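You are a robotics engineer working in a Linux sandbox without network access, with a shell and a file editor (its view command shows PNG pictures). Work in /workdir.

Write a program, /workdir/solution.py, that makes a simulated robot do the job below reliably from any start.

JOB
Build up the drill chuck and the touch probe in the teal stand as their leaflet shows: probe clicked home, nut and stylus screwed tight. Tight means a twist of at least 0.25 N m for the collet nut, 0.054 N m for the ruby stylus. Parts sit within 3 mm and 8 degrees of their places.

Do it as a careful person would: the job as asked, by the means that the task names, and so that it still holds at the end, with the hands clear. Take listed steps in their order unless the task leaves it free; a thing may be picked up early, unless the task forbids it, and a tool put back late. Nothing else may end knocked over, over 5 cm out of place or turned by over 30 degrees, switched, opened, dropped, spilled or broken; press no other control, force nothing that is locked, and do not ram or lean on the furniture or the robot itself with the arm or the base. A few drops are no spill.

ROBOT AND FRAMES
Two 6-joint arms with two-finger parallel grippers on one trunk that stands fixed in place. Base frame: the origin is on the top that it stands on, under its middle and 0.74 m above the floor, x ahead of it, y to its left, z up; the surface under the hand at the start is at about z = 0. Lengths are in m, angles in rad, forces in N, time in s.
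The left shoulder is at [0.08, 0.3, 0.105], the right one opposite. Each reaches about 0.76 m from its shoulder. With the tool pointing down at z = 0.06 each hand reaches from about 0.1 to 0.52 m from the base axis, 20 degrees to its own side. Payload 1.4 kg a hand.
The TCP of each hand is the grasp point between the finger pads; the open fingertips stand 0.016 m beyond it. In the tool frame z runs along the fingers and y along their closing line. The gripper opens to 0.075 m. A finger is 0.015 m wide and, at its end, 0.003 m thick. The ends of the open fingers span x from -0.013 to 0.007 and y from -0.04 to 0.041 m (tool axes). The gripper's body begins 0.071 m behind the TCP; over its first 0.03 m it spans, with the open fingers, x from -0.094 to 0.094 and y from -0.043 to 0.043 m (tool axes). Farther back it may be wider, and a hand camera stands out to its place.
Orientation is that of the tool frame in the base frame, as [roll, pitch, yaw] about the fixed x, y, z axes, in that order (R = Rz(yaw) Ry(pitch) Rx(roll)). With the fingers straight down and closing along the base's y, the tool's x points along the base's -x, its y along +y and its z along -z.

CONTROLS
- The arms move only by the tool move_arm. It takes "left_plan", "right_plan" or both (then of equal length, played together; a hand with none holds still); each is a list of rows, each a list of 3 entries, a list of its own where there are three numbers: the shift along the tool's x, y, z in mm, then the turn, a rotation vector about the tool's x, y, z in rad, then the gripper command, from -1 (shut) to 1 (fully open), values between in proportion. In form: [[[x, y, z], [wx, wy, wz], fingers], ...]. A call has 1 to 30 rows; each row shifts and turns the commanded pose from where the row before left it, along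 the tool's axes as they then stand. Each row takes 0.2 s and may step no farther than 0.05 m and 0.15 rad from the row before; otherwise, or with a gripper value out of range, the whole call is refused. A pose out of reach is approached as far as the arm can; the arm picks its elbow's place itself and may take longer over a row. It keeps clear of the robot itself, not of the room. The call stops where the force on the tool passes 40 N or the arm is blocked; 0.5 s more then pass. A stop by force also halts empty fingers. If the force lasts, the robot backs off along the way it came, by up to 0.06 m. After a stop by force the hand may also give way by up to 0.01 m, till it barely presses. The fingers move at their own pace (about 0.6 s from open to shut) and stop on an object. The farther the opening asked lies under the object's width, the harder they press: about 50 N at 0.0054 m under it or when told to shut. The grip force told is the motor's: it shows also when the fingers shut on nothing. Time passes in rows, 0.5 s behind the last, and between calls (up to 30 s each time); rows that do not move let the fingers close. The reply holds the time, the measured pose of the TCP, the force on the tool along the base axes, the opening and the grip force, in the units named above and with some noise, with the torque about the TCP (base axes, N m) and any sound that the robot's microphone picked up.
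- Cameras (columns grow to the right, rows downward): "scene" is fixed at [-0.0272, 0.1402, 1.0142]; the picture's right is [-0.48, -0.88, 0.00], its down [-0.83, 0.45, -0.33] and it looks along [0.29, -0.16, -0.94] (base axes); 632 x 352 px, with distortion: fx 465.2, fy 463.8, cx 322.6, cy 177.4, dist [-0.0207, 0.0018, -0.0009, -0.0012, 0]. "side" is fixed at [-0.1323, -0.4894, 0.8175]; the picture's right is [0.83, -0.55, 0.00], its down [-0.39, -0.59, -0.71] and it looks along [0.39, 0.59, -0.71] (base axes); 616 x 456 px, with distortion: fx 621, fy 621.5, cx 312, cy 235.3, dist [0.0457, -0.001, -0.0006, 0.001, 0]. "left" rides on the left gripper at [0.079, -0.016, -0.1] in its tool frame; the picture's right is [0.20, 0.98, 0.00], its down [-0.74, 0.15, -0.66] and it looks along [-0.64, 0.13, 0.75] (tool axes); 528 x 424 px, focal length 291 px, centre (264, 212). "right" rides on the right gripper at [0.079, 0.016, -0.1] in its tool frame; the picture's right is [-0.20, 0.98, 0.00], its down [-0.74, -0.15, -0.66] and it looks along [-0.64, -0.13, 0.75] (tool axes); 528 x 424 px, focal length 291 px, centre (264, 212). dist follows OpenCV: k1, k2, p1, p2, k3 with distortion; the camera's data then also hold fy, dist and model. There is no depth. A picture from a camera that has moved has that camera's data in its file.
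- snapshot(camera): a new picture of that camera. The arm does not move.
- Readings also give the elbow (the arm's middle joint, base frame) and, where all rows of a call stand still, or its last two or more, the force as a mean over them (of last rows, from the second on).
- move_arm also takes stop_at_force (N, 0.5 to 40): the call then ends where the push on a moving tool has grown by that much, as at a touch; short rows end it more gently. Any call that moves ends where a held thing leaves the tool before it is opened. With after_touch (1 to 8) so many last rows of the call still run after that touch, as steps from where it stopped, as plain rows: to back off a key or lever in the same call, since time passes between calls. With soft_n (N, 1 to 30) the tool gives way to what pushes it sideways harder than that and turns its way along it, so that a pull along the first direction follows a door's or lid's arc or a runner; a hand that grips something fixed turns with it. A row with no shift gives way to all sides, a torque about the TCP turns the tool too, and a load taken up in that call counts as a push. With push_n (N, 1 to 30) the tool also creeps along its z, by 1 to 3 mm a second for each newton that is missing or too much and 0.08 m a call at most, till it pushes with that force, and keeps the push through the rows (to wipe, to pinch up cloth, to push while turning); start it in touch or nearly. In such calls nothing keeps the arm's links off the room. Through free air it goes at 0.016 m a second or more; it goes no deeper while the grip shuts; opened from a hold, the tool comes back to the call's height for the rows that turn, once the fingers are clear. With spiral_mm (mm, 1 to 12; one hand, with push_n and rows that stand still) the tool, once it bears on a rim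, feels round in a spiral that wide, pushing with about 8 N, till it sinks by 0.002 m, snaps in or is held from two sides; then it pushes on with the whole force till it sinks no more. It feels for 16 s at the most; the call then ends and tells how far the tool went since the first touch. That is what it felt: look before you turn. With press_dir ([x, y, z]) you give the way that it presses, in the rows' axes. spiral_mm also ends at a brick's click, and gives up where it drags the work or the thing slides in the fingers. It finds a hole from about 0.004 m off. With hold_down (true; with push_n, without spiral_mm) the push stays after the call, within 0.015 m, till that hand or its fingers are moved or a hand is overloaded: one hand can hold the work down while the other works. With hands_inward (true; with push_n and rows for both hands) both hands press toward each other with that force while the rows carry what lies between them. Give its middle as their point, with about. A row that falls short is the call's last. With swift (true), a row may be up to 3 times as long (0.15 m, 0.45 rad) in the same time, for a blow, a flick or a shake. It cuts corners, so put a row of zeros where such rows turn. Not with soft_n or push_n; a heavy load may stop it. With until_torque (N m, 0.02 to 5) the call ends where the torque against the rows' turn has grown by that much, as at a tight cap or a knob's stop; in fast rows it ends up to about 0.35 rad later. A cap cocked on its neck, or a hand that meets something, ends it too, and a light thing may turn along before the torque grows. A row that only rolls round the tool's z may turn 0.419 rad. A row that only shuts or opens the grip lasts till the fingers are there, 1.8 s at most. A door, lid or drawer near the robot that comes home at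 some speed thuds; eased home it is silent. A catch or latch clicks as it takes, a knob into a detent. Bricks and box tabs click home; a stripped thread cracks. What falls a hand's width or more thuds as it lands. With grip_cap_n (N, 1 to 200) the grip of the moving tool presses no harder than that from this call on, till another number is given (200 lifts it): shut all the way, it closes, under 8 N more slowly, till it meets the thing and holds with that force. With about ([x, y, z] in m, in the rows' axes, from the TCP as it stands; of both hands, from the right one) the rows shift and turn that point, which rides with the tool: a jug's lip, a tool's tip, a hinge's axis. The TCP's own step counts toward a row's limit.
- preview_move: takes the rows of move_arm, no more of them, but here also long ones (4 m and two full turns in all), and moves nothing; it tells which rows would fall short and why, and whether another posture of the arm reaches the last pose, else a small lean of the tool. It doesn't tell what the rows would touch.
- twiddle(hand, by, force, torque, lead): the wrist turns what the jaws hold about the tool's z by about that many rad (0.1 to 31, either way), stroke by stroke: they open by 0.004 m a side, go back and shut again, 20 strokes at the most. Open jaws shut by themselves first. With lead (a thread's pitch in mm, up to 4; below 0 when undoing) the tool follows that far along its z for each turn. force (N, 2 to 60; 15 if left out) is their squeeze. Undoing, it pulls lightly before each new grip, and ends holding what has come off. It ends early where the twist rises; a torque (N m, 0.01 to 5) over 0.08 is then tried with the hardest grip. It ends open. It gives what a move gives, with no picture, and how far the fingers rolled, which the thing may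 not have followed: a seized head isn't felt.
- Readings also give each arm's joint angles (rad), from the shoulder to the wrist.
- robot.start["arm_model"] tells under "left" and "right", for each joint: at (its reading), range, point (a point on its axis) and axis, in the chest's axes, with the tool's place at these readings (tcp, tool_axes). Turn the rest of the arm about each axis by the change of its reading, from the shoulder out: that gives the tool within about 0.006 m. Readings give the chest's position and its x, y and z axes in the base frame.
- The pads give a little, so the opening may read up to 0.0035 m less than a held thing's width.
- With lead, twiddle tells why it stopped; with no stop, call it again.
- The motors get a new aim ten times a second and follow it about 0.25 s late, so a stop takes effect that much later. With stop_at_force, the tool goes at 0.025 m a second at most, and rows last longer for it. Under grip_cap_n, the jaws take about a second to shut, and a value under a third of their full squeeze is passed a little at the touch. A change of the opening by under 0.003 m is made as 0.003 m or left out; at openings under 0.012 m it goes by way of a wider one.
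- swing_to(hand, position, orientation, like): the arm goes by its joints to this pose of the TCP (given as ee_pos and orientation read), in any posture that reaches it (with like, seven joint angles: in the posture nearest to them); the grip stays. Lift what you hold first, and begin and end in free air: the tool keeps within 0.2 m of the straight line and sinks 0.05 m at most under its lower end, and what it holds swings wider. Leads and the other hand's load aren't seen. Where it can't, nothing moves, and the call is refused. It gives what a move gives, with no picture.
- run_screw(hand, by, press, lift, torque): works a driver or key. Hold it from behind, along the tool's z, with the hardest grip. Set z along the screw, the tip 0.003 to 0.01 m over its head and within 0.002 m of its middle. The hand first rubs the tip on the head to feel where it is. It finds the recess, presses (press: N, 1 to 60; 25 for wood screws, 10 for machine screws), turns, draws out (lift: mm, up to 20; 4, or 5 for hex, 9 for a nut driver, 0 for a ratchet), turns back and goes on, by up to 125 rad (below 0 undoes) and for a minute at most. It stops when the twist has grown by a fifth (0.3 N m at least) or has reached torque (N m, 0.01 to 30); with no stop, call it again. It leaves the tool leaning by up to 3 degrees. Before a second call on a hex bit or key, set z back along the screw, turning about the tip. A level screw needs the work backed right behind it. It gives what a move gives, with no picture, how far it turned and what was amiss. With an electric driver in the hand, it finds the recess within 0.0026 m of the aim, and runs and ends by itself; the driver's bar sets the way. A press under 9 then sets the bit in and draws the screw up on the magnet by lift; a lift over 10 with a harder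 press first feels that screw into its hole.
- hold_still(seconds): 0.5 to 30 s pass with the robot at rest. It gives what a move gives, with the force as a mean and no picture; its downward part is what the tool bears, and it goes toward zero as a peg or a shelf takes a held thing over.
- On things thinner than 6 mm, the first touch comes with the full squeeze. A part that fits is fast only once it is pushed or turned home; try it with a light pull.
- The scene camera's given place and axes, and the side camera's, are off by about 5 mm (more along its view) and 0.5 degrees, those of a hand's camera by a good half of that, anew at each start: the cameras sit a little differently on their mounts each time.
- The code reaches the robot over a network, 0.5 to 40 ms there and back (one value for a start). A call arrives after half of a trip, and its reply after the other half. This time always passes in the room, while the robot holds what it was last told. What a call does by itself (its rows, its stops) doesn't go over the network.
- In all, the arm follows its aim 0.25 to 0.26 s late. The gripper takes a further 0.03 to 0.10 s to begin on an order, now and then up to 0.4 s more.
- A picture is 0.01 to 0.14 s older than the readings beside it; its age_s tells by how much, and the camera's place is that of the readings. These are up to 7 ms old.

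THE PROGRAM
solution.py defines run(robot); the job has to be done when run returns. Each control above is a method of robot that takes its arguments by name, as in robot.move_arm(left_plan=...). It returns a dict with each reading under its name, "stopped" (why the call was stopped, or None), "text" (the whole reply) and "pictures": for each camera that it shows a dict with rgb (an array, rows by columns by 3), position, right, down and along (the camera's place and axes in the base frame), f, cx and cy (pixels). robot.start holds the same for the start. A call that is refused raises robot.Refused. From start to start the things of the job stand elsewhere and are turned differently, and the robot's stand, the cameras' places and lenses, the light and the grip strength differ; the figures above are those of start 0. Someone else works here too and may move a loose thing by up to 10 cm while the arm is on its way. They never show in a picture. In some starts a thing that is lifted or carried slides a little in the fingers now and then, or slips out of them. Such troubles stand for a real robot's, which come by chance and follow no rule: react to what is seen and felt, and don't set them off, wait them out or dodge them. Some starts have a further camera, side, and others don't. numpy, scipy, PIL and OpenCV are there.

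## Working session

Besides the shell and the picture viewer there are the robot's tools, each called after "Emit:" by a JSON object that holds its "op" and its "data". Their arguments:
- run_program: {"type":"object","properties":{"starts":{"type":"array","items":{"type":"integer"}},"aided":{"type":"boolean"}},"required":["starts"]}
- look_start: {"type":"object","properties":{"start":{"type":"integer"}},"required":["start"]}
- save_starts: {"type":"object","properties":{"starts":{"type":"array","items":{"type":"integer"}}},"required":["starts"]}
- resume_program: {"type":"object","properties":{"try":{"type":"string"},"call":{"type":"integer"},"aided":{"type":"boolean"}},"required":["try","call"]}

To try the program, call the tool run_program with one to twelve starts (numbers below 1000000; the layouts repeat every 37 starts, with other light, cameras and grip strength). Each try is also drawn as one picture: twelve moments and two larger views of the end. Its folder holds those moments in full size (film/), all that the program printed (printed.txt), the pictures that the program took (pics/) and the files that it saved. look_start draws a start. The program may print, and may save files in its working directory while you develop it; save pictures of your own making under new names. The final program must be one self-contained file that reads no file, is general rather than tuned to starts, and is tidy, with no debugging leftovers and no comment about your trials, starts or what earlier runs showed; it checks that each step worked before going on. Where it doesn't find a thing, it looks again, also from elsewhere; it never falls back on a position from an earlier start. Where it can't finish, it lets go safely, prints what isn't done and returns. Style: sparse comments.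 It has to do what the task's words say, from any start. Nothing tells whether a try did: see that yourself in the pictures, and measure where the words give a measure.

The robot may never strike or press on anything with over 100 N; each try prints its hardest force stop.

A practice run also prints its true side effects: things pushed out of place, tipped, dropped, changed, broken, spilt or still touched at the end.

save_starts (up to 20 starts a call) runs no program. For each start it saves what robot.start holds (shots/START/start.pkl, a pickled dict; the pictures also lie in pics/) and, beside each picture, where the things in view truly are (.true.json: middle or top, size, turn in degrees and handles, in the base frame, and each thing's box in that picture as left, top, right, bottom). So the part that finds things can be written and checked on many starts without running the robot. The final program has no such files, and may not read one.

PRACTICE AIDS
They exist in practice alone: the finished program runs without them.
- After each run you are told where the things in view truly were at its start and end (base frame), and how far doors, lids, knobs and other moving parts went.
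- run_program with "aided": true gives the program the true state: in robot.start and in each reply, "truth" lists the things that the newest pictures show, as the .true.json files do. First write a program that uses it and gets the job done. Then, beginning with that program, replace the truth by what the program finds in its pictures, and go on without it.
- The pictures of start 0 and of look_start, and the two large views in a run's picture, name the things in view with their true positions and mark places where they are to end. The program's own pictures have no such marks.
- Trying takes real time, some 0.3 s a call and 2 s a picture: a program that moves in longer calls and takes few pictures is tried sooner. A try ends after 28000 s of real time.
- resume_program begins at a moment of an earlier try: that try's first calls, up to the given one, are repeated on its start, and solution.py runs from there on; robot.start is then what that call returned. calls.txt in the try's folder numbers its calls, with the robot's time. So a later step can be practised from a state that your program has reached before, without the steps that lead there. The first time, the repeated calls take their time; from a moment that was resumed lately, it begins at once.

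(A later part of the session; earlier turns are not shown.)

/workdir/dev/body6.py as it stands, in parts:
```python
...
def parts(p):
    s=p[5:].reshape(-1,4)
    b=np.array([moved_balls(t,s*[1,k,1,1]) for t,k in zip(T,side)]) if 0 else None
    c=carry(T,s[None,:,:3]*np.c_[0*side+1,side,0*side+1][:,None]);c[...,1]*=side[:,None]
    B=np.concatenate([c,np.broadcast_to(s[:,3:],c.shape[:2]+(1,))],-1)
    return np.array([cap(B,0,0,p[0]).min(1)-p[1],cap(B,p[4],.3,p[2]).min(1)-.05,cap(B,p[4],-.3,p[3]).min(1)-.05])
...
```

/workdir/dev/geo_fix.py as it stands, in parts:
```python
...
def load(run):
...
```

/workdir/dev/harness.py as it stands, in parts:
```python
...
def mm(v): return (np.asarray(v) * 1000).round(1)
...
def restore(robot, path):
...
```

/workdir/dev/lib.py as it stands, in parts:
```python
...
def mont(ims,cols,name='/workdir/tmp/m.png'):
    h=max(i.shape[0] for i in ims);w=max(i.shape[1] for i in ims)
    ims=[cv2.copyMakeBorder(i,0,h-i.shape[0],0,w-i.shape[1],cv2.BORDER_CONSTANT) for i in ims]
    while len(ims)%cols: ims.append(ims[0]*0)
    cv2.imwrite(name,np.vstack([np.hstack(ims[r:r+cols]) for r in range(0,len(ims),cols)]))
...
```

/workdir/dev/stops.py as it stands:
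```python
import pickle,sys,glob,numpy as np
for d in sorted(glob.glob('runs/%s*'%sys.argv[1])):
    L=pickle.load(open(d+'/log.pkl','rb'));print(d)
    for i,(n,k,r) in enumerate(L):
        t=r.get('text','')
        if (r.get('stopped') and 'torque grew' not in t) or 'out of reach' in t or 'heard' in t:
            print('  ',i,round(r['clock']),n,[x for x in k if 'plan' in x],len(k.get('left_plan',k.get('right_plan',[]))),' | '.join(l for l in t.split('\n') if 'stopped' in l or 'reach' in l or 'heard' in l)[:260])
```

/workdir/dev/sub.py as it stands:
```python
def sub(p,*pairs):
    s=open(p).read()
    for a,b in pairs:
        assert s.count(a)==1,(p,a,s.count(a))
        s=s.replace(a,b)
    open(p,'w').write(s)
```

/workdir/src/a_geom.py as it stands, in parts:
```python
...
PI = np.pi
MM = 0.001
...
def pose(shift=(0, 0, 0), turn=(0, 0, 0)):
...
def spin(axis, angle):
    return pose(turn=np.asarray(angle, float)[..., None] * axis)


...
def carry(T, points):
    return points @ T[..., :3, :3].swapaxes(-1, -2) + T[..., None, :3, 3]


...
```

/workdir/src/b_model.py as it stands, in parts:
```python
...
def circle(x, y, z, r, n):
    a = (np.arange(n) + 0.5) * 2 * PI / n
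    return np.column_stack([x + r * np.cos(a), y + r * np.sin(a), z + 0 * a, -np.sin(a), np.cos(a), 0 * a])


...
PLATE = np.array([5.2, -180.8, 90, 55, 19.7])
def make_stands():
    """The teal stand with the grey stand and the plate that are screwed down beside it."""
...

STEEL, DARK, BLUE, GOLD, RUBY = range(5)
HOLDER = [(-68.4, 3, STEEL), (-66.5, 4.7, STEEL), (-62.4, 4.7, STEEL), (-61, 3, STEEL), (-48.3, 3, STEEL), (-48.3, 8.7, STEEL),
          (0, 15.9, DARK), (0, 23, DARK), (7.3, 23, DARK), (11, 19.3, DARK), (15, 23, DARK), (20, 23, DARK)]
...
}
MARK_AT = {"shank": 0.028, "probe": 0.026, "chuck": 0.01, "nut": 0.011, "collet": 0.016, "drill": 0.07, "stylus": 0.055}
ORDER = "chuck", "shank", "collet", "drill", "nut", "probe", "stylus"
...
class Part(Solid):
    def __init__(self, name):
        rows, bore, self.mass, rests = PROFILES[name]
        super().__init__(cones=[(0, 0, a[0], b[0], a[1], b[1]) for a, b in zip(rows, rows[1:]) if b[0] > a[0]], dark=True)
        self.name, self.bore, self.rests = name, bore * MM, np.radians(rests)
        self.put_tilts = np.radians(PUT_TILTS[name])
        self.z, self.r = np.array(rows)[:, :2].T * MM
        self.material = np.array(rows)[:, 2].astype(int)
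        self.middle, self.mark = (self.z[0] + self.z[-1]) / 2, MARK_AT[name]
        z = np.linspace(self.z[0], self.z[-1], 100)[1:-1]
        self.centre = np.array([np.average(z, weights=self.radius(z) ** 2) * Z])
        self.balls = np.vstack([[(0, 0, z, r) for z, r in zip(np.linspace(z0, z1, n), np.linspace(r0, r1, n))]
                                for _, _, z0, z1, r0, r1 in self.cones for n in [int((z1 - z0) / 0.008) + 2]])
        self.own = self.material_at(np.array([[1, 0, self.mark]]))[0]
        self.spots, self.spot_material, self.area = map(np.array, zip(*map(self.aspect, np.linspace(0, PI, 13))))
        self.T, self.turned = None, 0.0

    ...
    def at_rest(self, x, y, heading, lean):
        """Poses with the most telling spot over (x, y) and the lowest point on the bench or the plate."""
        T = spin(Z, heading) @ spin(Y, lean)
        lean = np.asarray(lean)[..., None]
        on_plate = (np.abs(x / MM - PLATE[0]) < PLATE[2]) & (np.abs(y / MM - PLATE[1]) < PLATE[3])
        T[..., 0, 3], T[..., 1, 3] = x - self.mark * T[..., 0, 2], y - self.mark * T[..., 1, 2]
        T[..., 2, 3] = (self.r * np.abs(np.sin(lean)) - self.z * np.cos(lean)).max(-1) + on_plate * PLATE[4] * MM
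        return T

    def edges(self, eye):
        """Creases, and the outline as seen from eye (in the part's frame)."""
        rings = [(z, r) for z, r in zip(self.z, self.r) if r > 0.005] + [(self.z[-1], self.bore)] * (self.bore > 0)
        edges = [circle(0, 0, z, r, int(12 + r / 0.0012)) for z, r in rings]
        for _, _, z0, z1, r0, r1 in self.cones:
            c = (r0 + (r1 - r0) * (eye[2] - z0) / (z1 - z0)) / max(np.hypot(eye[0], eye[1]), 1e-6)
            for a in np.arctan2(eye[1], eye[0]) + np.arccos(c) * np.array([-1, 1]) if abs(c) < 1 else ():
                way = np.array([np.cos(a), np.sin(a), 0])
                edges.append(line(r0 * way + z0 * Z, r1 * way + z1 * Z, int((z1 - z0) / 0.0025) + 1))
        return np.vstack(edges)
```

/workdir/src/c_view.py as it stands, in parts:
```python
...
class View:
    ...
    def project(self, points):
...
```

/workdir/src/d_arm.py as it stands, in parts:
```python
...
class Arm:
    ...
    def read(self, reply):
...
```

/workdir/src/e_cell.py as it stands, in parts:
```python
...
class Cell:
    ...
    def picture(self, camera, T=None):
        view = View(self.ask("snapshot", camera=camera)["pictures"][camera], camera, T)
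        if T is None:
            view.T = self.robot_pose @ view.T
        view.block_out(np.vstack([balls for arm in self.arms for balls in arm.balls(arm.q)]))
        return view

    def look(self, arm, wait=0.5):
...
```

```bash
cd /workdir; python dev/stops.py 036 | head -60; sed -n '/===== nut/,$p' runs/036_start34/dev.txt | grep -v '     fit' | cut -c1-220 | head -90; ls runs/036_start34 | grep nut
```

```text
runs/036_start1
   90 212 move_arm ['left_plan'] 3 stopped in row 3 (left hand): the held thing left the tool; the commanded pose is now the measured one
   860 1259 move_arm ['right_plan'] 3 heard: snap
runs/036_start16
   38 106 move_arm ['right_plan'] 30 right hand out of reach, approached as far as the arm can: row 27 (row 27: the arm would meet the robot's body; short by 0.005 m and 0.035 rad)
   39 106 move_arm ['right_plan'] 20 right hand out of reach, approached as far as the arm can: row 1 (row 1: the arm would meet the robot's body; short by 0.008 m and 0.052 rad)
   40 107 move_arm ['right_plan'] 17 right hand out of reach, approached as far as the arm can: row 1 (row 1: the arm would meet the robot's body; short by 0.018 m and 0.052 rad)
   734 1102 move_arm ['left_plan'] 3 heard: snap
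runs/036_start2
   710 976 move_arm ['left_plan'] 30 left hand out of reach, approached as far as the arm can: row 21 (row 21: joint 4 at its end (1 is at the shoulder); short by 0.011 m and 0.07 rad)
   811 1159 move_arm ['left_plan'] 3 heard: snap
runs/036_start21
   778 1154 move_arm ['left_plan'] 3 heard: snap
runs/036_start29
   868 1234 move_arm ['left_plan'] 3 heard: snap
runs/036_start34
   505 734 move_arm ['left_plan'] 17 stopped in row 9 (left hand): the held thing left the tool; the commanded pose is now the measured one
runs/036_start35
   300 452 move_arm ['left_plan'] 6 stopped in row 5 (left hand): the force on the tool passed its limit at 40 N (the readings are from after the stop); the commanded pose is now the measured one
   790 1120 move_arm ['left_plan'] 3 heard: snap
runs/036_start6
   760 1136 move_arm ['left_plan'] 3 heard: snap
===== nut 660.3 467 769
state before_nut clock 660.3
  take nut left at 11.0 lean 25.0 room 1.8 True 0.12 [0.1 4.8 0.  1.  0.  0. ]
TROUBLE nut 680.5 the nut isn't where it was
 search nut [ 0.0038 -0.1468  0.0204]
  leaflet [157.9   0.3   0.4]
  leaflet [ 158.7 -552.6    0. ]
    probe true [-158.   -34.5   20. ] 90 -17.0 mine-true (array([-0.9, -0.6, -1.1]), 91)
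    nut true [ -62.  -189.5   32. ] 0 -99.0 mine-true (array([-0.4, -0.1, -0.4]), 0)
    stylus true [   4.  -210.5   47. ] 0 -90.0 mine-true (array([-0.1, -0.2,  0.5]), 0)
  take nut left at 11.0 lean 25.0 room 1.5 True 0.84 [ 0.2  0.3  0.1  2.   1.4 -0. ]
  at tcp [ -63.5 -183.6   37.6] miss [-1.   0.5  0.5  1.4  3.1 -3.7] lag [-0.8  1.6 -2.3  3.7 -6.2 -1.6] [-1.2 -0.3 -0.1] F [ 1.3 -0.7  2.7] open 52.8
  shut tcp [ -64.  -184.    37.8] miss [-0.5  0.9  0.3  2.2  0.4 -1.6] lag [-0.5  1.  -0.7  2.4 -2.9 -0.9] [-0.7  0.1 -0.3] F [ 1.2 -0.3 -0.1] open 40.3
  hold nut True 0.86 [ 0.9 -1.2 -0.4 -4.6 -3.3  0. ]
TROUBLE nut 734.5 the nut slipped out of the fingers
 search nut [ 0.0362 -0.0793  0.1073]
  leaflet [157.4   0.2   0.9]
  leaflet [ 158.7 -552.4    0. ]
    probe true [-158.   -34.5   20. ] 90 -17.0 mine-true (array([-0.9, -0.6, -1.1]), 91)
    nut true [  -5.  -103.5   18. ] 163 -118.0 mine-true (array([-0.6,  2. , -4.6]), 180)
    stylus true [   4.  -210.5   47. ] 0 -90.0 mine-true (array([-0.1, -0.2,  0.5]), 0)
TROUBLE nut 764.8 the hands can't get at the nut
 search nut [-0.0056 -0.1015  0.0249]
  leaflet [158.    0.2   0.4]
  leaflet [ 158.8 -552.6   -0.2]
  leaflet [158.    0.3   0.6]
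  leaflet [ 158.6 -552.4    0.3]
    probe true [-158.   -34.5   20. ] 90 -17.0 mine-true (array([-0.9, -0.6, -1.1]), 91)
    nut true [  -5.  -103.5   18. ] 163 -118.0 mine-true (array([-0.4, -1. , -5.5]), 0)
    stylus true [   4.  -210.5   47. ] 0 -90.0 mine-true (array([-0.1, -0.2,  0.5]), 0)
  take nut right at 10.0 lean 35.0 room -1.5 True 0.21 [ 0.2  0.7  0.2 -0.2 -0.4 -0. ]
TROUBLE nut 892.6 the nut isn't where it was
 search nut [-0.0051 -0.1038  0.0012]
  leaflet [157.7   0.3   0.7]
  leaflet [ 158.6 -552.4    0.3]
    probe true [-158.   -34.5   20. ] 90 -17.0 mine-true (array([-0.9, -0.6, -1.1]), 91)
    nut true [  -5.  -103.5   18. ] 163 -118.0 mine-true (array([ 1.4,  2.1, -5.5]), 180)
    stylus true [   4.  -210.5   47. ] 0 -90.0 mine-true (array([-0.1, -0.2,  0.5]), 0)
TROUBLE nut 915.0 the hands can't get at the nut
 search nut [-0.0036 -0.1014  0.024 ]
  leaflet [157.9   0.2   0.5]
  leaflet [ 158.8 -552.5   -0. ]
    probe true [-158.   -34.5   20. ] 90 -17.0 mine-true (array([-0.9, -0.6, -1.1]), 91)
    nut true [  -5.  -103.5   18. ] 163 -118.0 mine-true (array([ 0.5,  2.3, -5.2]), 180)
    stylus true [   4.  -210.5   47. ] 0 -90.0 mine-true (array([-0.1, -0.2,  0.5]), 0)
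TROUBLE nut 946.9 the hands can't get at the nut
 search nut [-0.0045 -0.1012  0.0243]
  leaflet [157.9   0.1   0.5]
  leaflet [ 158.6 -552.8   -0. ]
  leaflet [157.7   0.3   0.8]
  leaflet [ 158.2 -551.5    1. ]
  leaflet [157.5   0.3   1.1]
  leaflet [ 158.6 -552.3    0.3]
  leaflet [158.3   0.2   0.5]
  leaflet [ 158.6 -552.4    0.4]
    probe true [-158.   -34.5   20. ] 90 -17.0 mine-true (array([-0.9, -0.6, -1.1]), 91)
    nut true [  -5.  -103.5   18. ] 163 -118.0 mine-true (array([-0.2,  2.4, -5.8]), 180)
    stylus true [   4.  -210.5   47. ] 0 -90.0 mine-true (array([-0.1, -0.2,  0.5]), 0)
TROUBLE nut 1188.7 the hands can't get at the nut
 search nut [-0.0052 -0.1012  0.0237]
  leaflet [157.7   0.3   0.7]
  leaflet [ 158.5 -552.2    0.5]
  leaflet [157.8   0.    0.5]
  leaflet [ 158.3 -551.9    0.8]
  leaflet [157.9   0.4   0.8]
  leaflet [ 158.6 -552.5    0.5]
    probe true [-158.   -34.5   20. ] 90 -17.0 mine-true (array([-0.9, -0.6, -1.1]), 91)
    nut true [  -5.  -103.5   18. ] 163 -118.0 mine-true (array([ 1. , -2. , -5.5]), 179)
    stylus true [   4.  -210.5   47. ] 0 -90.0 mine-true (array([-0.1, -0.2,  0.5]), 0)
TROUBLE nut 1342.4 the hands can't get at the nut
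END 1342.4 762 1376
049_take_nut.jpg
050_take_nut.jpg
051_hold_nut.jpg
052_take_nut.jpg
before_nut.pkl
```

View /workdir/runs/036_start34/film.png

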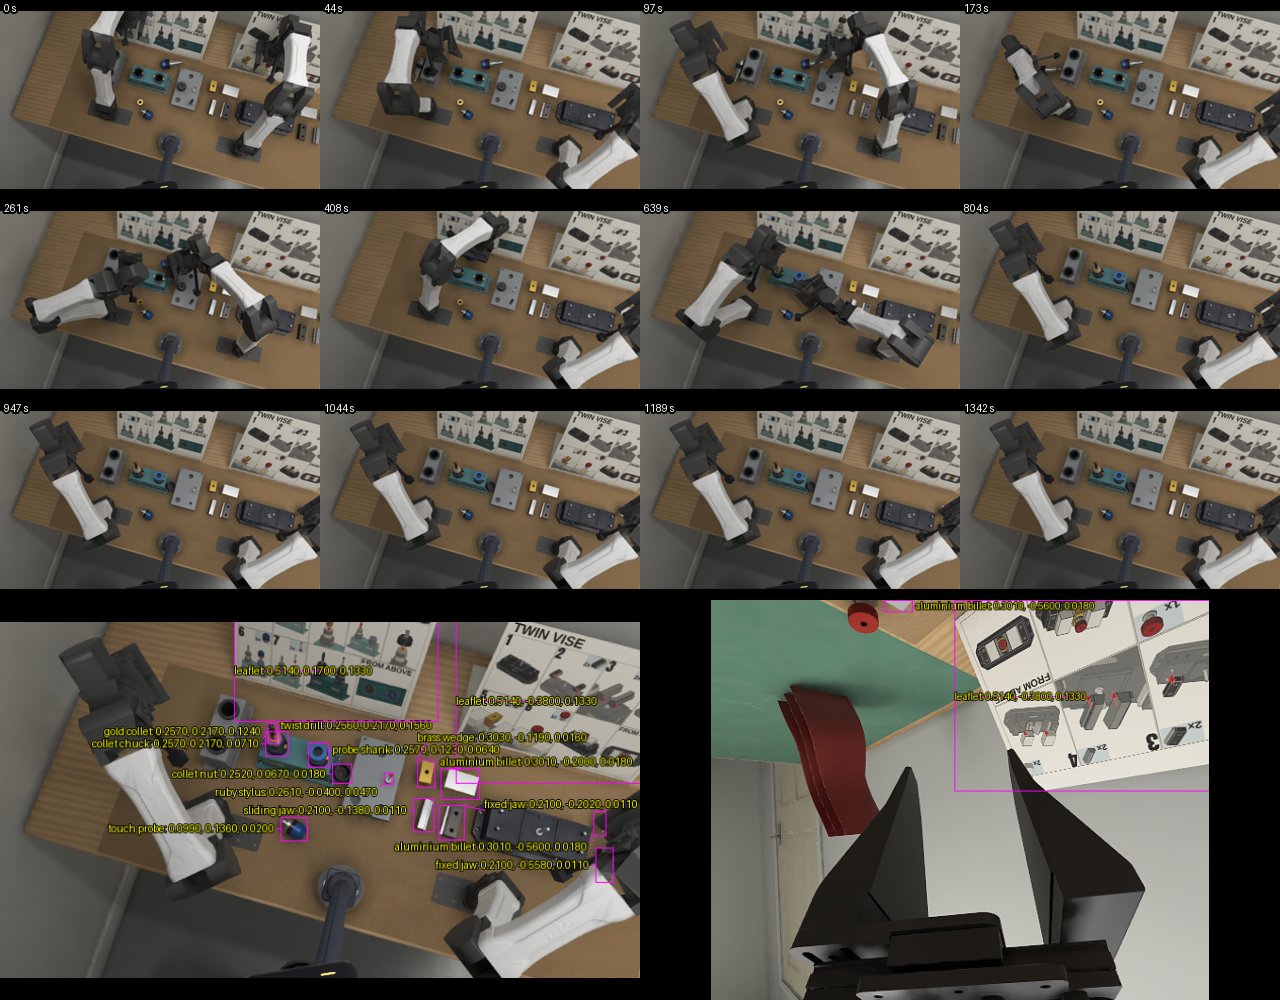

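```bash
cd /workdir && for f in runs/0[23]*/dev.txt; do if grep -q "slipped" $f; then echo $f; grep -A12 "slipped" $f | grep -v '   fit\|leaflet' | awk '/slipped/{p=$2; print; next} /search/{print; next} $1==p&&$2=="true"{print}' | cut -c1-150; fi; done; echo; grep -l TROUBLE runs/03[0-9]*/dev.txt | wc -l; ls -d runs/03[036]* | wc -l; grep -v '   fit' runs/036_start35/dev.txt | sed -n '/===== shank/,/===== collet/p' | cut -c1-200 | head -90
```

```text
runs/027_start19/dev.txt
TROUBLE chuck 276.4 the chuck slipped out of the fingers
 search chuck [-0.112   0.0747  0.1023]
runs/029_start0/dev.txt
TROUBLE shank 154.4 the shank slipped out of the fingers
 search shank [0.1498 0.1429 0.0797]
    shank true [131.  163.5  23. ] 90 -27.0 mine-true (array([ 0.4,  1.7, -0.6]), 90)
runs/030_start13/dev.txt
TROUBLE shank 404.3 the shank slipped out of the fingers
 search shank [-0.0402  0.2631  0.094 ]
    shank true [-26.  235.5  23. ] 90 70.0 mine-true (array([ 0.4,  0.9, -0.5]), 91)
runs/030_start20/dev.txt
TROUBLE shank 334.8 the shank slipped out of the fingers
 search shank [-0.1221  0.1588  0.0643]
    shank true [-98.  172.5  19. ] 79 -35.0 mine-true (array([ 0.1,  2.8, -1.2]), 79)
runs/036_start1/dev.txt
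TROUBLE chuck 211.5 the chuck slipped out of the fingers
 search chuck [0.1655 0.2765 0.0578]
runs/036_start34/dev.txt
TROUBLE nut 734.5 the nut slipped out of the fingers
 search nut [ 0.0362 -0.0793  0.1073]
    nut true [  -5.  -103.5   18. ] 163 -118.0 mine-true (array([-0.6,  2. , -4.6]), 180)

9
20
===== shank 329.1 203 438
state before_shank clock 329.1
  take shank left at 10.0 lean -52.0 room 6.0 True 0.83 [ 0.1 -0.2  0.   4.7 -4.9  5.1]
  at tcp [ 86.7 -43.5  22.8] miss [ 1.1  0.4  1.2 -2.7 -6.6  1. ] lag [-1.7  5.2  1.5 -7.2  0.3 -0.3] [ 0.2 -0.9 -2.3] F [-1.9 -1.   0.2] open 57.7
  shut tcp [ 87.6 -44.1  22.9] miss [ 0.2  1.1  1.1 -2.6 -6.5  0.6] lag [-1.1  1.6  7.6 -9.2  0.3 -1. ] [-0.5 -0.1 -2.4] F [ 1.3 -0.4  1.2] open 45.5
  hold shank True 0.75 [ 0.7  0.8  1.3 -2.9  2.3  2.1]
  hold shank True 0.69 [-0.3 -0.1 -1.  -0.  25.4 -0. ]
  sight 3 0.8 [  0.4   0.1   1.   -0.3 -24.5  -0. ]
    shank true [  0.  -47.5 154. ] 0 -1.0 mine-true (array([-0. , -0.1,  0.7]), 1)
  sight 2 0.76 [-0.1 -0.1 -0.4  8.4 -1.7 -0. ]
    shank true [  0.  -47.5 146. ] 0 -1.0 mine-true (array([-0.3,  0.1,  0. ]), 1)
  hover tcp [ -0.  -46.8 174.8] miss [-0.1 -0.2  0.2 -2.7  0.7  0.2] lag [ 0.3  5.3  3.3 -4.8 -2.4 -0.3] [-0.  -0.5 -2.6] F [ 1.1  3.7 -4.4] open 45.5
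     low [ 0.1 -0.4 74. ] [ 0.3 -1.4] 2.0 [-0.8 -1.9 -3.3]
     low [ 0.   0.2 70.6] [ 0.1 -1.3] 1.4 [ 0.6 -0.6 -3.5]
     low [-0.1  0.2 66.7] [-0.6  1.4] 0.3 [-1.6 -5.6 -2.7]
     low [-0.4 -0.2 65.3] [-0.8  1.8] 1.8 [ 0.1 -3.  -1.7]
     low [-0.4 -0.6 61.4] [-0.9  3.7] 1.6 [-0.5  0.1 -2.9]
     low [-0.3 -0.3 55. ] [ 1.1 -5.5] 0.9 [ 0.5 -0.2 -2.7]
     low [-0.   0.2 45.1] [-2.7  3.3] 0 [-0.5 -0.8 -1.8]
     low [-0.2  0.4 34.1] [ 3.9 -0.3] 0.7 [ 1.4  0.9 -3.6]
     low [ 0.1 -0.8 24.1] [1.2 1.1] 0.6 [-1.3 -0.9 -2.8]
     low [ 0.3 -0.5 18.1] [ 1.2 -1.4] 0 [-0.4  1.9 -3.4]
     low [-0.2  0.8 15. ] [ 1.3 -2. ] 0 [-0.2 -4.7 -3.8]
     low [-0.2 -0.2 12.5] [1.  6.5] 0.2 [ 0.4 -1.3 -2.8]
     low [-0.3  0.5  9.1] [1.  3.5] 0 [ 0.6 -1.5 -3.1]
     low [-0.6  0.4  6.7] [-0.8  4.9] 0.3 [ 0.  -3.7 -3.8]
     low [-0.3 -0.4  4.8] [-3.8  8. ] 1.6 [ 0.4  0.1 -2. ]
     low [ 0.6 -0.7  4.7] [-15.2  13.1] 4.3 [0.  0.1 2.5]
  height 90.7
  standing 2 [(np.float64(0.69), np.float64(89.2)), (np.float64(0.71), np.float64(89.2))] [  0.1 -47.1  89.2] [-3.8 -6.2]
    shank true [  0.  -47.5  73. ] 0 -1.0 mine-true (array([0.2, 0.5, 0. ]), 0)
  turner left lean 10.0 span 149.0
    keys 25.0 -0.5 0.12
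    keys 50.0 -0.2 0.08
    keys 76.0 -0.8 0.11
    keys 89.0 -8.3 -0.05
  standing 1 [(np.float64(0.79), np.float64(79.9)), (np.float64(0.8), np.float64(80.2))] [  0.2 -46.9  80.2] [-6.6  7.3]
    shank true [  0.  -47.5  64. ] 0 -91.0 mine-true (array([0.3, 0.4, 0. ]), 1)
===== collet 460.6 311 567
```

```bash
cd /workdir && cat src/c_view.py
```

```text
# ---------------------------------------------------------------- pictures

def placed(T, edges):
    return np.hstack([carry(T, edges[:, :3]), edges[:, 3:] @ T[:3, :3].T])


def soft_weight(error, scale):
    return 1 / (1 + (error / scale) ** 2) ** 2


class View:
    """One picture with its camera's pose T and the robot's balls that may hide things in it."""

    def __init__(self, picture, camera, T=None):
        self.camera, self.placed, self.maps = camera, False, {}
        self.rgb = np.asarray(picture["rgb"])
        self.image = cv2.GaussianBlur(self.rgb.astype(np.float32), (0, 0), 0.6)
        self.T = frame(picture["position"], picture["along"], picture["right"]) if T is None else T
        self.focal = np.array([picture["f"], picture.get("fy", picture["f"])])
        self.centre = np.array([picture["cx"], picture["cy"]]) - 0.5
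        self.distortion = picture.get("dist")
        self.size = np.array(self.rgb.shape[1::-1])
        self.robot_depth = np.full(self.rgb.shape[:2], 9, np.float32)

    @property
    def eye(self):
        return self.T[:3, 3]

    def depth(self, points):
        return (points - self.eye) @ self.T[:3, 2]

    def project(self, points):
        c = (points - self.eye) @ self.T[:3, :3]
        x = np.clip(c[..., :2] / np.maximum(c[..., 2:], 1e-3), -9, 9)
        if self.distortion is not None:
            k1, k2, p1, p2, k3 = self.distortion
            r2 = np.minimum((x * x).sum(-1, keepdims=True), 2)
            x = x * (1 + r2 * (k1 + r2 * (k2 + r2 * k3))) + 2 * x[..., :1] * x[..., 1:] * [p1, p2] + (r2 + 2 * x * x) * [p2, p1]
        return x * self.focal + self.centre

    def rays(self, pixels):
        def through(p):
            return np.column_stack([(p - self.centre) / self.focal, np.ones(len(p))]) @ self.T[:3, :3].T
        return through(2 * pixels - self.project(self.eye + through(pixels)))

    def block_out(self, balls):
        balls = balls[self.depth(balls[:, :3]) > 1.2 * balls[:, 3]]
        balls = balls[np.argsort(-self.depth(balls[:, :3]))]
        rims = carry(frame(balls[:, :3], balls[:, :3] - self.eye), circle(0, 0, 0, 1.05, 12)[:, :3])
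        rims = balls[:, None, :3] + (rims - balls[:, None, :3]) * balls[:, None, 3:]
        for rim, depth in zip(self.project(rims), self.depth(balls[:, :3])):
            cv2.fillConvexPoly(self.robot_depth, np.rint(rim).astype(np.int32), float(depth))
        self.robot_depth = cv2.erode(self.robot_depth, np.ones((7, 7)))

    def sample(self, layer, pixels):
        i = np.rint(np.clip(pixels, 0, self.size - 1)).astype(int)
        return layer[i[..., 1], i[..., 0]]

    def sees(self, points, solids):
        pixels, depth = self.project(points), self.depth(points)
        seen = (pixels > 3).all(-1) & (pixels < self.size - 4).all(-1) & (depth > 0.03) & (points[:, 2] > -0.001)
        seen &= self.sample(self.robot_depth, pixels) > depth + 0.012
        for solid in solids:
            seen[seen] = ~solid.hides(points[seen], self.eye)
        return seen

    def edges_of(self, solid, solids):
        edges = placed(solid.T, solid.edges(carry(inv(solid.T), self.eye[None])[0]))
        return edges[self.sees(edges[:, :3], [solid] + [s for s in solids if s is not solid])]

    def crossings(self, edges):
        """Pixels of edge samples, their normals, and how many pixels a shift moves them along those."""
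        points = edges[:, :3]
        pixels = self.project(points)
        slopes = np.stack([self.project(points + 1e-5 * axis) - pixels for axis in (X, Y, Z)], -1) / 1e-5
        along = unit((slopes @ edges[:, 3:, None])[..., 0])
        normals = along[:, ::-1] * [-1, 1]
        return pixels, normals, (normals[:, None] @ slopes)[:, 0]

    def offsets(self, pixels, normals, reach):
        """Distance along each normal to the likeliest colour step, and a weight for it."""
        s = np.arange(-reach - 1.5, reach + 1.6, 0.5)
        profile = 0
        for k in (-1.2, 0, 1.2):
            at = ((pixels + k * normals[:, ::-1] * [1, -1])[:, None] + s[:, None] * normals[:, None]).astype(np.float32)
            profile = profile + cv2.remap(self.image, at[..., 0], at[..., 1], cv2.INTER_CUBIC, borderMode=cv2.BORDER_REPLICATE) / 3
        step = norm(profile[:, 2:] - profile[:, :-2], axis=2)
        s, middle = s[2:-2], step[:, 1:-1]
        score = (middle >= step[:, :-2]) * (middle > step[:, 2:]) * np.sqrt(middle) * np.exp(-(s / reach) ** 2)
        i, j = np.arange(len(pixels)), score.argmax(1)
        a, b, c = step[i, j], step[i, j + 1], step[i, j + 2]
        weight = (score[i, j] > 0) * np.clip((b - 3) / 9, 0, 1)
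        return (weight > 0) * (s[j] + 0.25 * (a - c) / np.minimum(a - 2 * b + c, -1e-6)), weight

    def edge_maps(self, blur):
        """How much each pixel looks like an edge, for eight directions of its normal."""
        if blur in self.maps:
            return self.maps[blur]
        gx, gy = cv2.Sobel(self.image, -1, 1, 0) / 8, cv2.Sobel(self.image, -1, 0, 1) / 8
        maps = []
        for a in np.arange(8, dtype=np.float32) * np.float32(PI / 8):
            c, s = np.cos(a), np.sin(a)
            m = np.maximum(norm(gx * c + gy * s, axis=2) - 1.5 * norm(gy * c - gx * s, axis=2) - 1, 0)
            m = m / (m + 4) * (self.robot_depth > 8)
            maps.append(cv2.GaussianBlur(m, (0, 0), blur) - 0.7 * cv2.GaussianBlur(m, (0, 0), 4 * blur))
        self.maps = {blur: np.array(maps)}
        return self.maps[blur]

    def edge_score(self, maps, edges, poses):
        pixels = self.project(carry(poses, edges[:, :3]))
        along = self.project(carry(poses, edges[:, :3] + MM * edges[:, 3:])) - pixels
        way = np.rint(np.arctan2(along[..., 0], -along[..., 1]) / (PI / 8)).astype(int) % 8
        i = np.rint(np.clip(pixels, 0, self.size - 1)).astype(int)
        return (maps[way, i[..., 1], i[..., 0]] * (np.abs(i - pixels) < 1).all(-1)).mean(-1)

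    def aim_at(self, edges, spread, count, random):
        """Searches the camera's likely poses for the one that puts the edges where the picture has them."""
        coarse, fine = self.edge_maps(3.5), self.edge_maps(1.5)
        steps = random.multivariate_normal(np.zeros(6), 2 * spread, count)
        middle = edges[:, :3].mean(0) - self.eye
        for maps, size in ((coarse, 1), (coarse, 0.6), (fine, 0.3), (fine, 0.15), (fine, 0)):
            best = steps[np.argsort(-self.edge_score(maps, edges, self.T @ inv(nudge(self.T, steps))))[:40]]
            turns = size * random.normal(size=(40, 40, 3)) * 0.03
            shifts = size * random.normal(size=(40, 40, 3)) * 0.004 - np.cross(turns, middle)
            steps = np.vstack([best, (best[:, None] + np.concatenate([shifts, turns], -1)).reshape(-1, 6)])
        self.T = nudge(self.T, best[0])


def solve_edges(J, offset, weight, reach, prior, pull):
    """Robust step that brings edge samples onto the picture's edges; also its information and the share that fits."""
    step = np.zeros(J.shape[1])
    for _ in range(6):
        w = 2 * weight * soft_weight(offset - J @ step, max(reach / 4, 0.6))
        information = J.T @ (J * w[:, None])
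        step = np.linalg.solve(information + prior, J.T @ (w * offset) + prior @ pull)
    return step, information, (weight > 0.3) & (np.abs(offset - J @ step) < 1)


def place_camera(view, stands, solids, expected, spread, reaches):
    """Fits the camera's pose to the stands' edges. Returns their information and which of them fit."""
    information, fits = np.zeros((6, 6)), np.zeros(0, bool)
    for reach in reaches:
        edges = view.edges_of(stands, solids)
        if len(edges) < 25:
            return np.zeros((6, 6)), np.zeros(0, bool)
        pixels, normals, slopes = view.crossings(edges)
        J = -np.hstack([slopes, np.cross(edges[:, :3] - view.eye, slopes)])
        step, information, fits = solve_edges(J, *view.offsets(pixels, normals, reach), reach, inv(spread), gap(view.T, expected))
        view.T = nudge(view.T, step)
    return information, fits


def fit_solid(solid, views, solids, spread, reaches=(5, 3, 2, 2), pivot=0.0, expected=None):
    """Fits a thing's pose to its edges; spread is the doubt in its pose, about the point pivot on its axis.

    Returns the share of the edge samples that fit, their number, and the doubt that remains.
    """
    shift = pose(pivot * Z)
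    expected = (solid.T if expected is None else expected) @ shift
    for reach in reaches:
        T, rows = solid.T @ shift, []
        for view in views:
            edges = view.edges_of(solid, solids)
            if len(edges):
                pixels, normals, slopes = view.crossings(edges)
                rows.append(np.column_stack([slopes, np.cross(edges[:, :3] - T[:3, 3], slopes), *view.offsets(pixels, normals, reach)]))
        if not rows:
            return 0.0, 0, spread
        rows = np.vstack(rows)
        step, information, fits = solve_edges(rows[:, :6], rows[:, 6], rows[:, 7], reach, inv(spread), gap(T, expected))
        solid.T = nudge(T, step) @ inv(shift)
    return fits.mean(), len(fits), inv(information + inv(spread))
```

```bash
cd /workdir && sed -n '280,310p' runs/036_start35/calls.txt | cut -c1-200; python - <<'E'
import pickle,numpy as np
L=pickle.load(open('/workdir/runs/036_start35/log.pkl','rb'))
for i in range(294,305):
    n,k,r=L[i]
    print(i,n,{a:(b if 'plan' not in a else len(b)) for a,b in k.items()},r.get('left_ee_pos'),r.get('left_contact_force'),r.get('left_wrist_torque'),r.get('left_opening'),r.get('stopped'))
print(np.array([x[0]+x[1] for x in L[300][1]['left_plan']]))
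E
```

```text
280 430.6 s hold_still
281 430.6 s snapshot
282 431.8 s move_arm
283 432.5 s move_arm
284 433.2 s move_arm
285 433.9 s move_arm
286 434.9 s move_arm
287 435.6 s move_arm
288 436.5 s move_arm
289 437.3 s move_arm
290 438.0 s move_arm
291 440.9 s move_arm
292 441.6 s move_arm
293 442.4 s move_arm
294 443.1 s move_arm
295 444.6 s move_arm
296 445.3 s move_arm
297 447.1 s move_arm
298 448.8 s move_arm
299 450.5 s move_arm
300 451.9 s move_arm
301 452.6 s move_arm
302 453.6 s move_arm
303 454.7 s move_arm
304 455.4 s move_arm
305 456.1 s move_arm
306 456.9 s move_arm
307 457.6 s move_arm
308 459.5 s move_arm
309 460.6 s hold_still
310 460.6 s snapshot
294 move_arm {'left_plan': 1} [0.248, 0.0157, 0.1296] [-0.6, 0.0, -0.8] [-0.03, 0.03, -0.02] 0.0497 None
295 move_arm {'left_plan': 1, 'grip_cap_n': 20} [0.2483, 0.0156, 0.1301] [0.7, -1.6, 0.5] [0.04, 0.01, 0.04] 0.0398 None
296 move_arm {'left_plan': 1} [0.2482, 0.0156, 0.13] [0.6, -1.1, 0.6] [-0.05, -0.06, 0.02] 0.0398 None
297 move_arm {'left_plan': 6} [0.2489, 0.0182, 0.1288] [0.4, 0.7, 6.3] [-0.13, 0.01, 0.12] 0.0398 None
298 move_arm {'left_plan': 6} [0.2476, 0.0205, 0.1289] [1.7, -4.4, 7.9] [0.06, 0.07, 0.07] 0.0396 None
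299 move_arm {'left_plan': 6} [0.2495, 0.0209, 0.1282] [-1.3, 0.1, 9.0] [0.15, -0.19, 0.1] 0.0396 None
300 move_arm {'left_plan': 6} [0.2517, 0.02, 0.1205] [1.5, -1.3, 0.0] [0.06, 0.03, -0.04] 0.0396 stopped in row 5 (left hand): the force on the tool passed its limit at 40 N (the readings are from after the stop); the commanded pose is now the measured one
301 move_arm {'left_plan': 1} [0.2518, 0.0203, 0.1203] [0.6, -1.1, 1.4] [0.05, -0.01, 0.0] 0.0396 None
302 move_arm {'left_plan': 1} [0.2513, 0.0205, 0.1206] [0.1, 1.8, 0.1] [-0.03, 0.01, 0.01] 0.0497 None
303 move_arm {'left_plan': 3} [0.2498, 0.019, 0.1262] [0.5, -0.2, 0.5] [0.01, 0.02, -0.04] 0.0497 None
304 move_arm {'left_plan': 1} [0.2506, 0.0195, 0.1289] [1.1, -0.1, -1.5] [-0.02, 0.01, -0.01] 0.0497 None
[[-2.00000000e-01  4.00000000e-01  0.00000000e+00  1.23913911e-02
   1.24219477e-04  7.40342584e-02]
 [-1.00000000e-01  0.00000000e+00  1.00000000e-01  1.41784239e-02
  -8.05994159e-05  7.36085207e-02]
 [-2.00000000e-01  1.00000000e-01  1.00000000e-01  1.41485149e-02
  -1.29930676e-04  7.35757746e-02]
 [-2.00000000e-01  1.00000000e-01  0.00000000e+00  1.41097394e-02
  -1.75285204e-04  7.35418012e-02]
 [-2.00000000e-01  1.00000000e-01  1.00000000e-01  1.40634453e-02
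  -2.15815782e-04  7.35070557e-02]
 [-2.00000000e-01  0.00000000e+00  1.00000000e-01  1.40109898e-02
  -2.50894431e-04  7.34720269e-02]]
```

```bash
cd /workdir && cp -r src dev/src_036 && python - <<'E'
exec(open('dev/sub.py').read())
sub('src/b_model.py',
('''STEEL, DARK, BLUE, GOLD, RUBY = range(5)
''','''def make_relief():
    """The stands' heights on a millimetre grid, drawn a little narrow."""
    stands, relief = make_stands(), np.zeros((800, 800))
    for (x0, y0, _), (x1, y1, z) in sorted(np.rint(stands.boxes / MM).astype(int), key=lambda box: box[1, 2]):
        relief[402 + x0:399 + x1, 402 + y0:399 + y1] = z * MM
    for x, y, _, z, r, _ in stands.cones / MM:
        relief = np.maximum(relief, z * MM * (np.hypot(*np.ogrid[-400 - x:400 - x, -400 - y:400 - y])[:800, :800] < r - 2))
    return relief


RELIEF = make_relief()


def ground(points):
    i = np.rint(points[..., :2] / MM + 400).astype(int).clip(0, 799)
    return RELIEF[i[..., 0], i[..., 1]]


STEEL, DARK, BLUE, GOLD, RUBY = range(5)
'''),
('''        self.own = self''','''        self.skin = np.vstack([circle(0, 0, z, r, 10)[:, :3] for _, _, z, r in self.balls])
        self.own = self'''),
('''        """Poses with the most telling spot over (x, y) and the lowest point on the bench or the plate."""
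        T = spin(Z, heading) @ spin(Y, lean)
        lean = np.asarray(lean)[..., None]
        on_plate = (np.abs(x / MM - PLATE[0]) < PLATE[2]) & (np.abs(y / MM - PLATE[1]) < PLATE[3])
        T[..., 0, 3], T[..., 1, 3] = x - self.mark * T[..., 0, 2], y - self.mark * T[..., 1, 2]
        T[..., 2, 3] = (self.r * np.abs(np.sin(lean)) - self.z * np.cos(lean)).max(-1) + on_plate * PLATE[4] * MM
        return T
''','''        """Poses with the most telling spot over (x, y), lowered till they touch the bench or the stands."""
        T = spin(Z, heading) @ spin(Y, lean) @ spin(Z, PI / 10)
        T[..., 0, 3], T[..., 1, 3] = x - self.mark * T[..., 0, 2], y - self.mark * T[..., 1, 2]
        skin = carry(T, self.skin)
        T[..., 2, 3] = (ground(skin) - skin[..., 2]).max(-1)
        return T
'''),
('''+ [(self.z[-1], self.bore)] * (self.bore > 0)
''','''+ [(self.z[-1], self.bore)] * (self.bore > 0)
        rings += [(0, FOOT_BORES[self.name])] if self.name in FOOT_BORES else []
'''),
('''MARK_AT = {''','''FOOT_BORES = {"nut": 0.016, "collet": 0.0065}
MARK_AT = {'''))
E
cat > dev/replay.py <<'E'
exec(open('/workdir/dev/lib.py').read())
class Fake:
    Refused=KeyError
    def snapshot(s,camera): return s.r
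def views_from(run,state,a,b):
    cell,ex=restore(Fake(),f'/workdir/runs/{run}/before_{state}.pkl');L=pickle.load(open(f'/workdir/runs/{run}/log.pkl','rb'));V=[];truth={}
    for i,(n,k,r) in enumerate(L[:b]):
        for t in r.get('truth') or []: truth[t['name']]=t
        if i<a or 'left_ee_pos' not in r: continue
        for arm in cell.arms: arm.read(r)
        if n=='snapshot':
            cell.robot.r=r;c=k['camera']
            v=cell.look(cell.arms[c=='right'],0) if c in('left','right') else cell.picture(c,cell.fixed_cameras[c])
            v.i=i;V.append(v)
    return cell,V,truth
E
cat > dev/t18.py <<'E'
exec(open('/workdir/dev/replay.py').read())
cell,V,truth=views_from('036_start34','nut',506,530)
print([(v.i,v.camera,v.placed) for v in V]);p=cell.parts['nut']
p.T=pose([-.005,-.1035,.0295],[PI,0,0])
ims=[]
for v in V:
    c=v.project(p.T[None,:3,3])[0].astype(int);im=cv2.resize((255*(v.rgb[...,::-1]/255)**.6).astype(np.uint8)[max(c[1]-50,0):c[1]+50,max(c[0]-50,0):c[0]+50],None,fx=4,fy=4,interpolation=cv2.INTER_CUBIC);ims.append(im)
mont(ims,3)
for n in ORDER:
    q=Part(n);print(n,len(q.skin),[mm(q.at_rest(-.2,0.,0.,l)[2,3]-(q.r*abs(np.sin(l))-q.z*np.cos(l)).max()) for l in q.rests])
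E
python dev/t18.py
```

```text
[]Traceback (most recent call last):
  File "/workdir/dev/t18.py", line 8, in <module>
    mont(ims,3)
    ~~~~^^^^^^^
  File "<string>", line 12, in mont
ValueError: max() iterable argument is empty
```

View /workdir/tmp/m.png

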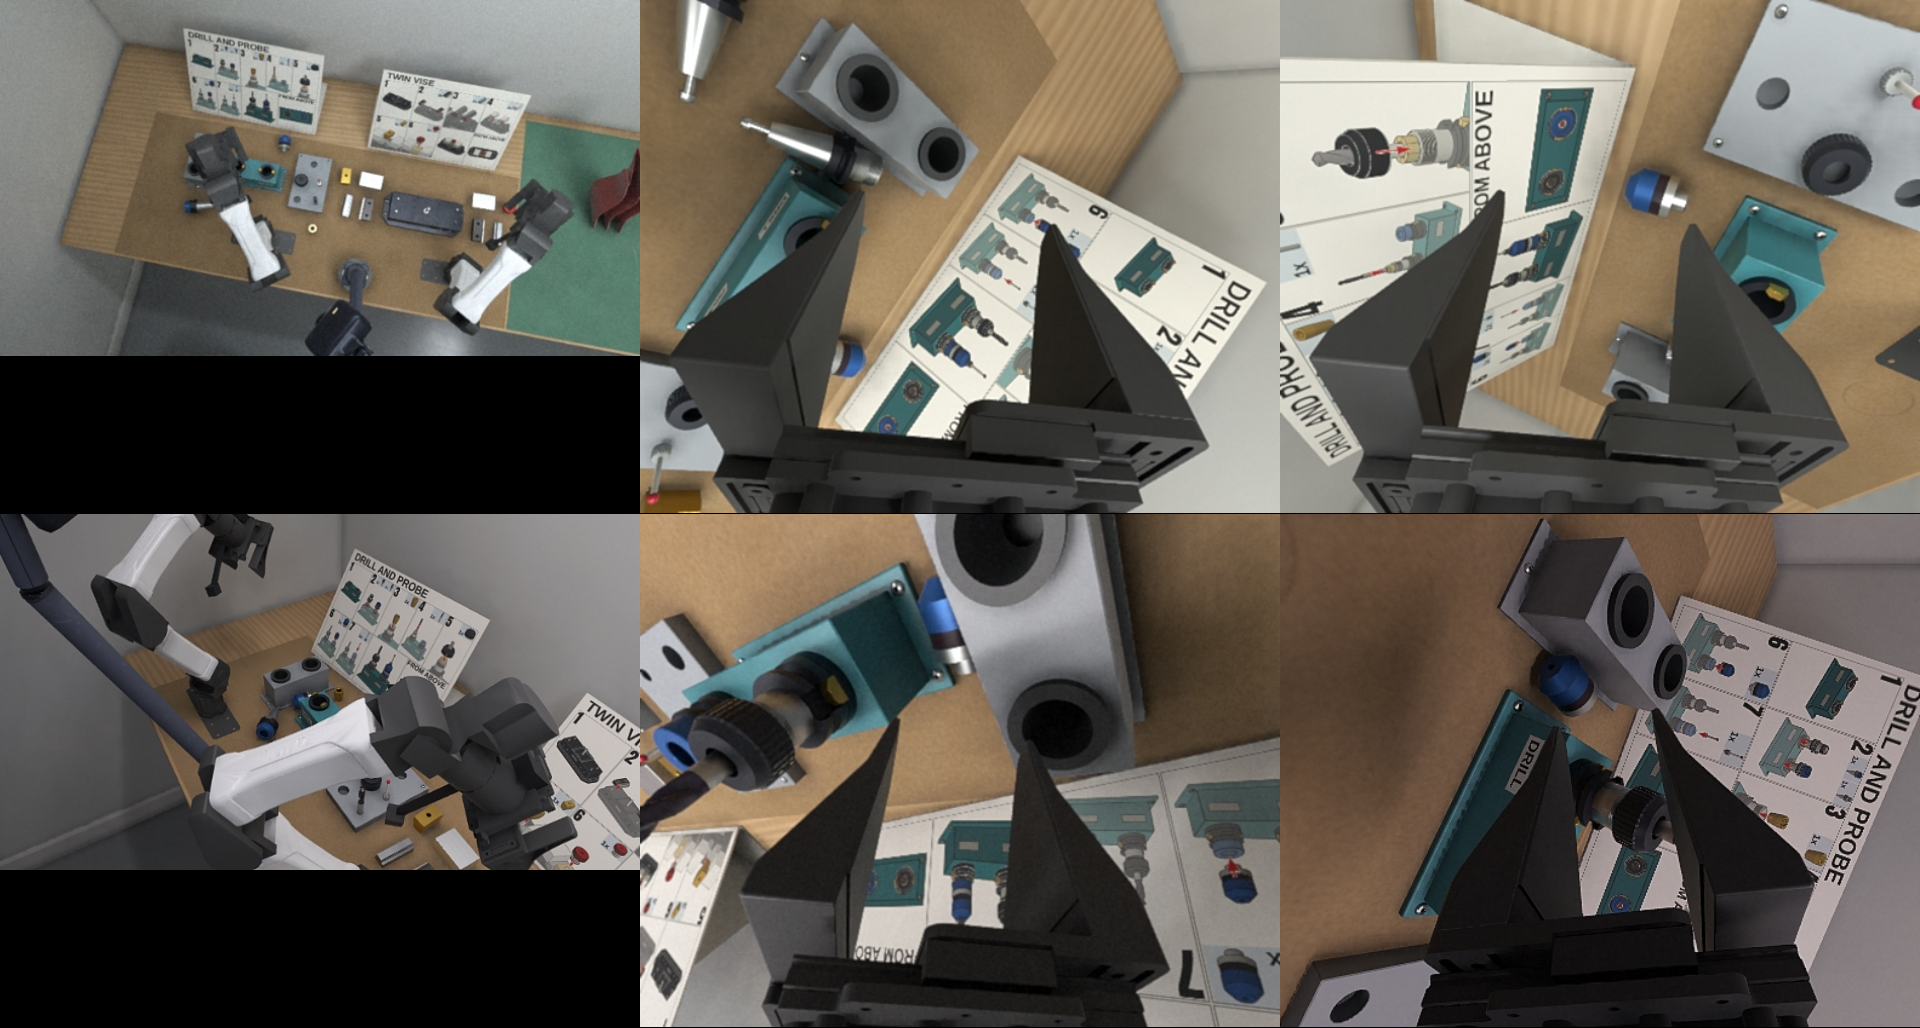

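```bash
cd /workdir && python - <<'E'
import pickle
L=pickle.load(open('/workdir/runs/036_start34/log.pkl','rb'))
print(len(L),[(i,k.get('camera'),r.get('clock'),list(r.keys())[:3]) for i,(n,k,r) in enumerate(L) if n=='snapshot' and 500<i<545])
E
```

```text
763 [(504, 'left', None, ['stopped', 'text', 'taken']), (511, 'left', None, ['stopped', 'text', 'taken']), (516, 'right', None, ['stopped', 'text', 'taken']), (519, 'scene', None, ['stopped', 'text', 'taken']), (520, 'side', None, ['stopped', 'text', 'taken']), (523, 'left', None, ['stopped', 'text', 'taken']), (528, 'right', None, ['stopped', 'text', 'taken']), (531, 'scene', None, ['stopped', 'text', 'taken']), (532, 'side', None, ['stopped', 'text', 'taken']), (536, 'left', None, ['stopped', 'text', 'taken']), (540, 'left', None, ['stopped', 'text', 'taken']), (543, 'left', None, ['stopped', 'text', 'taken'])]
```

```bash
cd /workdir && python - <<'E'
exec(open('dev/sub.py').read())
sub('dev/replay.py',("""        if i<a or 'left_ee_pos' not in r: continue
        for arm in cell.arms: arm.read(r)
""","""        if i<a: continue
        if 'left_ee_pos' in r:
            for arm in cell.arms: arm.read(r)
"""))
sub('dev/t18.py',("506,530","506,533"))
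E
python dev/t18.py
```

```text
[(511, 'left', True), (516, 'right', True), (519, 'scene', False), (520, 'side', False), (523, 'left', True), (528, 'right', True), (531, 'scene', False), (532, 'side', False)]
chuck 320 [np.float64(0.0), np.float64(0.0), np.float64(0.0), np.float64(0.0)]
shank 290 [np.float64(0.0), np.float64(0.0), np.float64(0.0), np.float64(0.0)]
collet 70 [np.float64(0.0), np.float64(0.0), np.float64(0.0)]
drill 170 [np.float64(0.0)]
nut 60 [np.float64(0.0), np.float64(0.0), np.float64(0.0)]
probe 160 [np.float64(0.0), np.float64(0.0), np.float64(0.0)]
stylus 190 [np.float64(0.0)]
```

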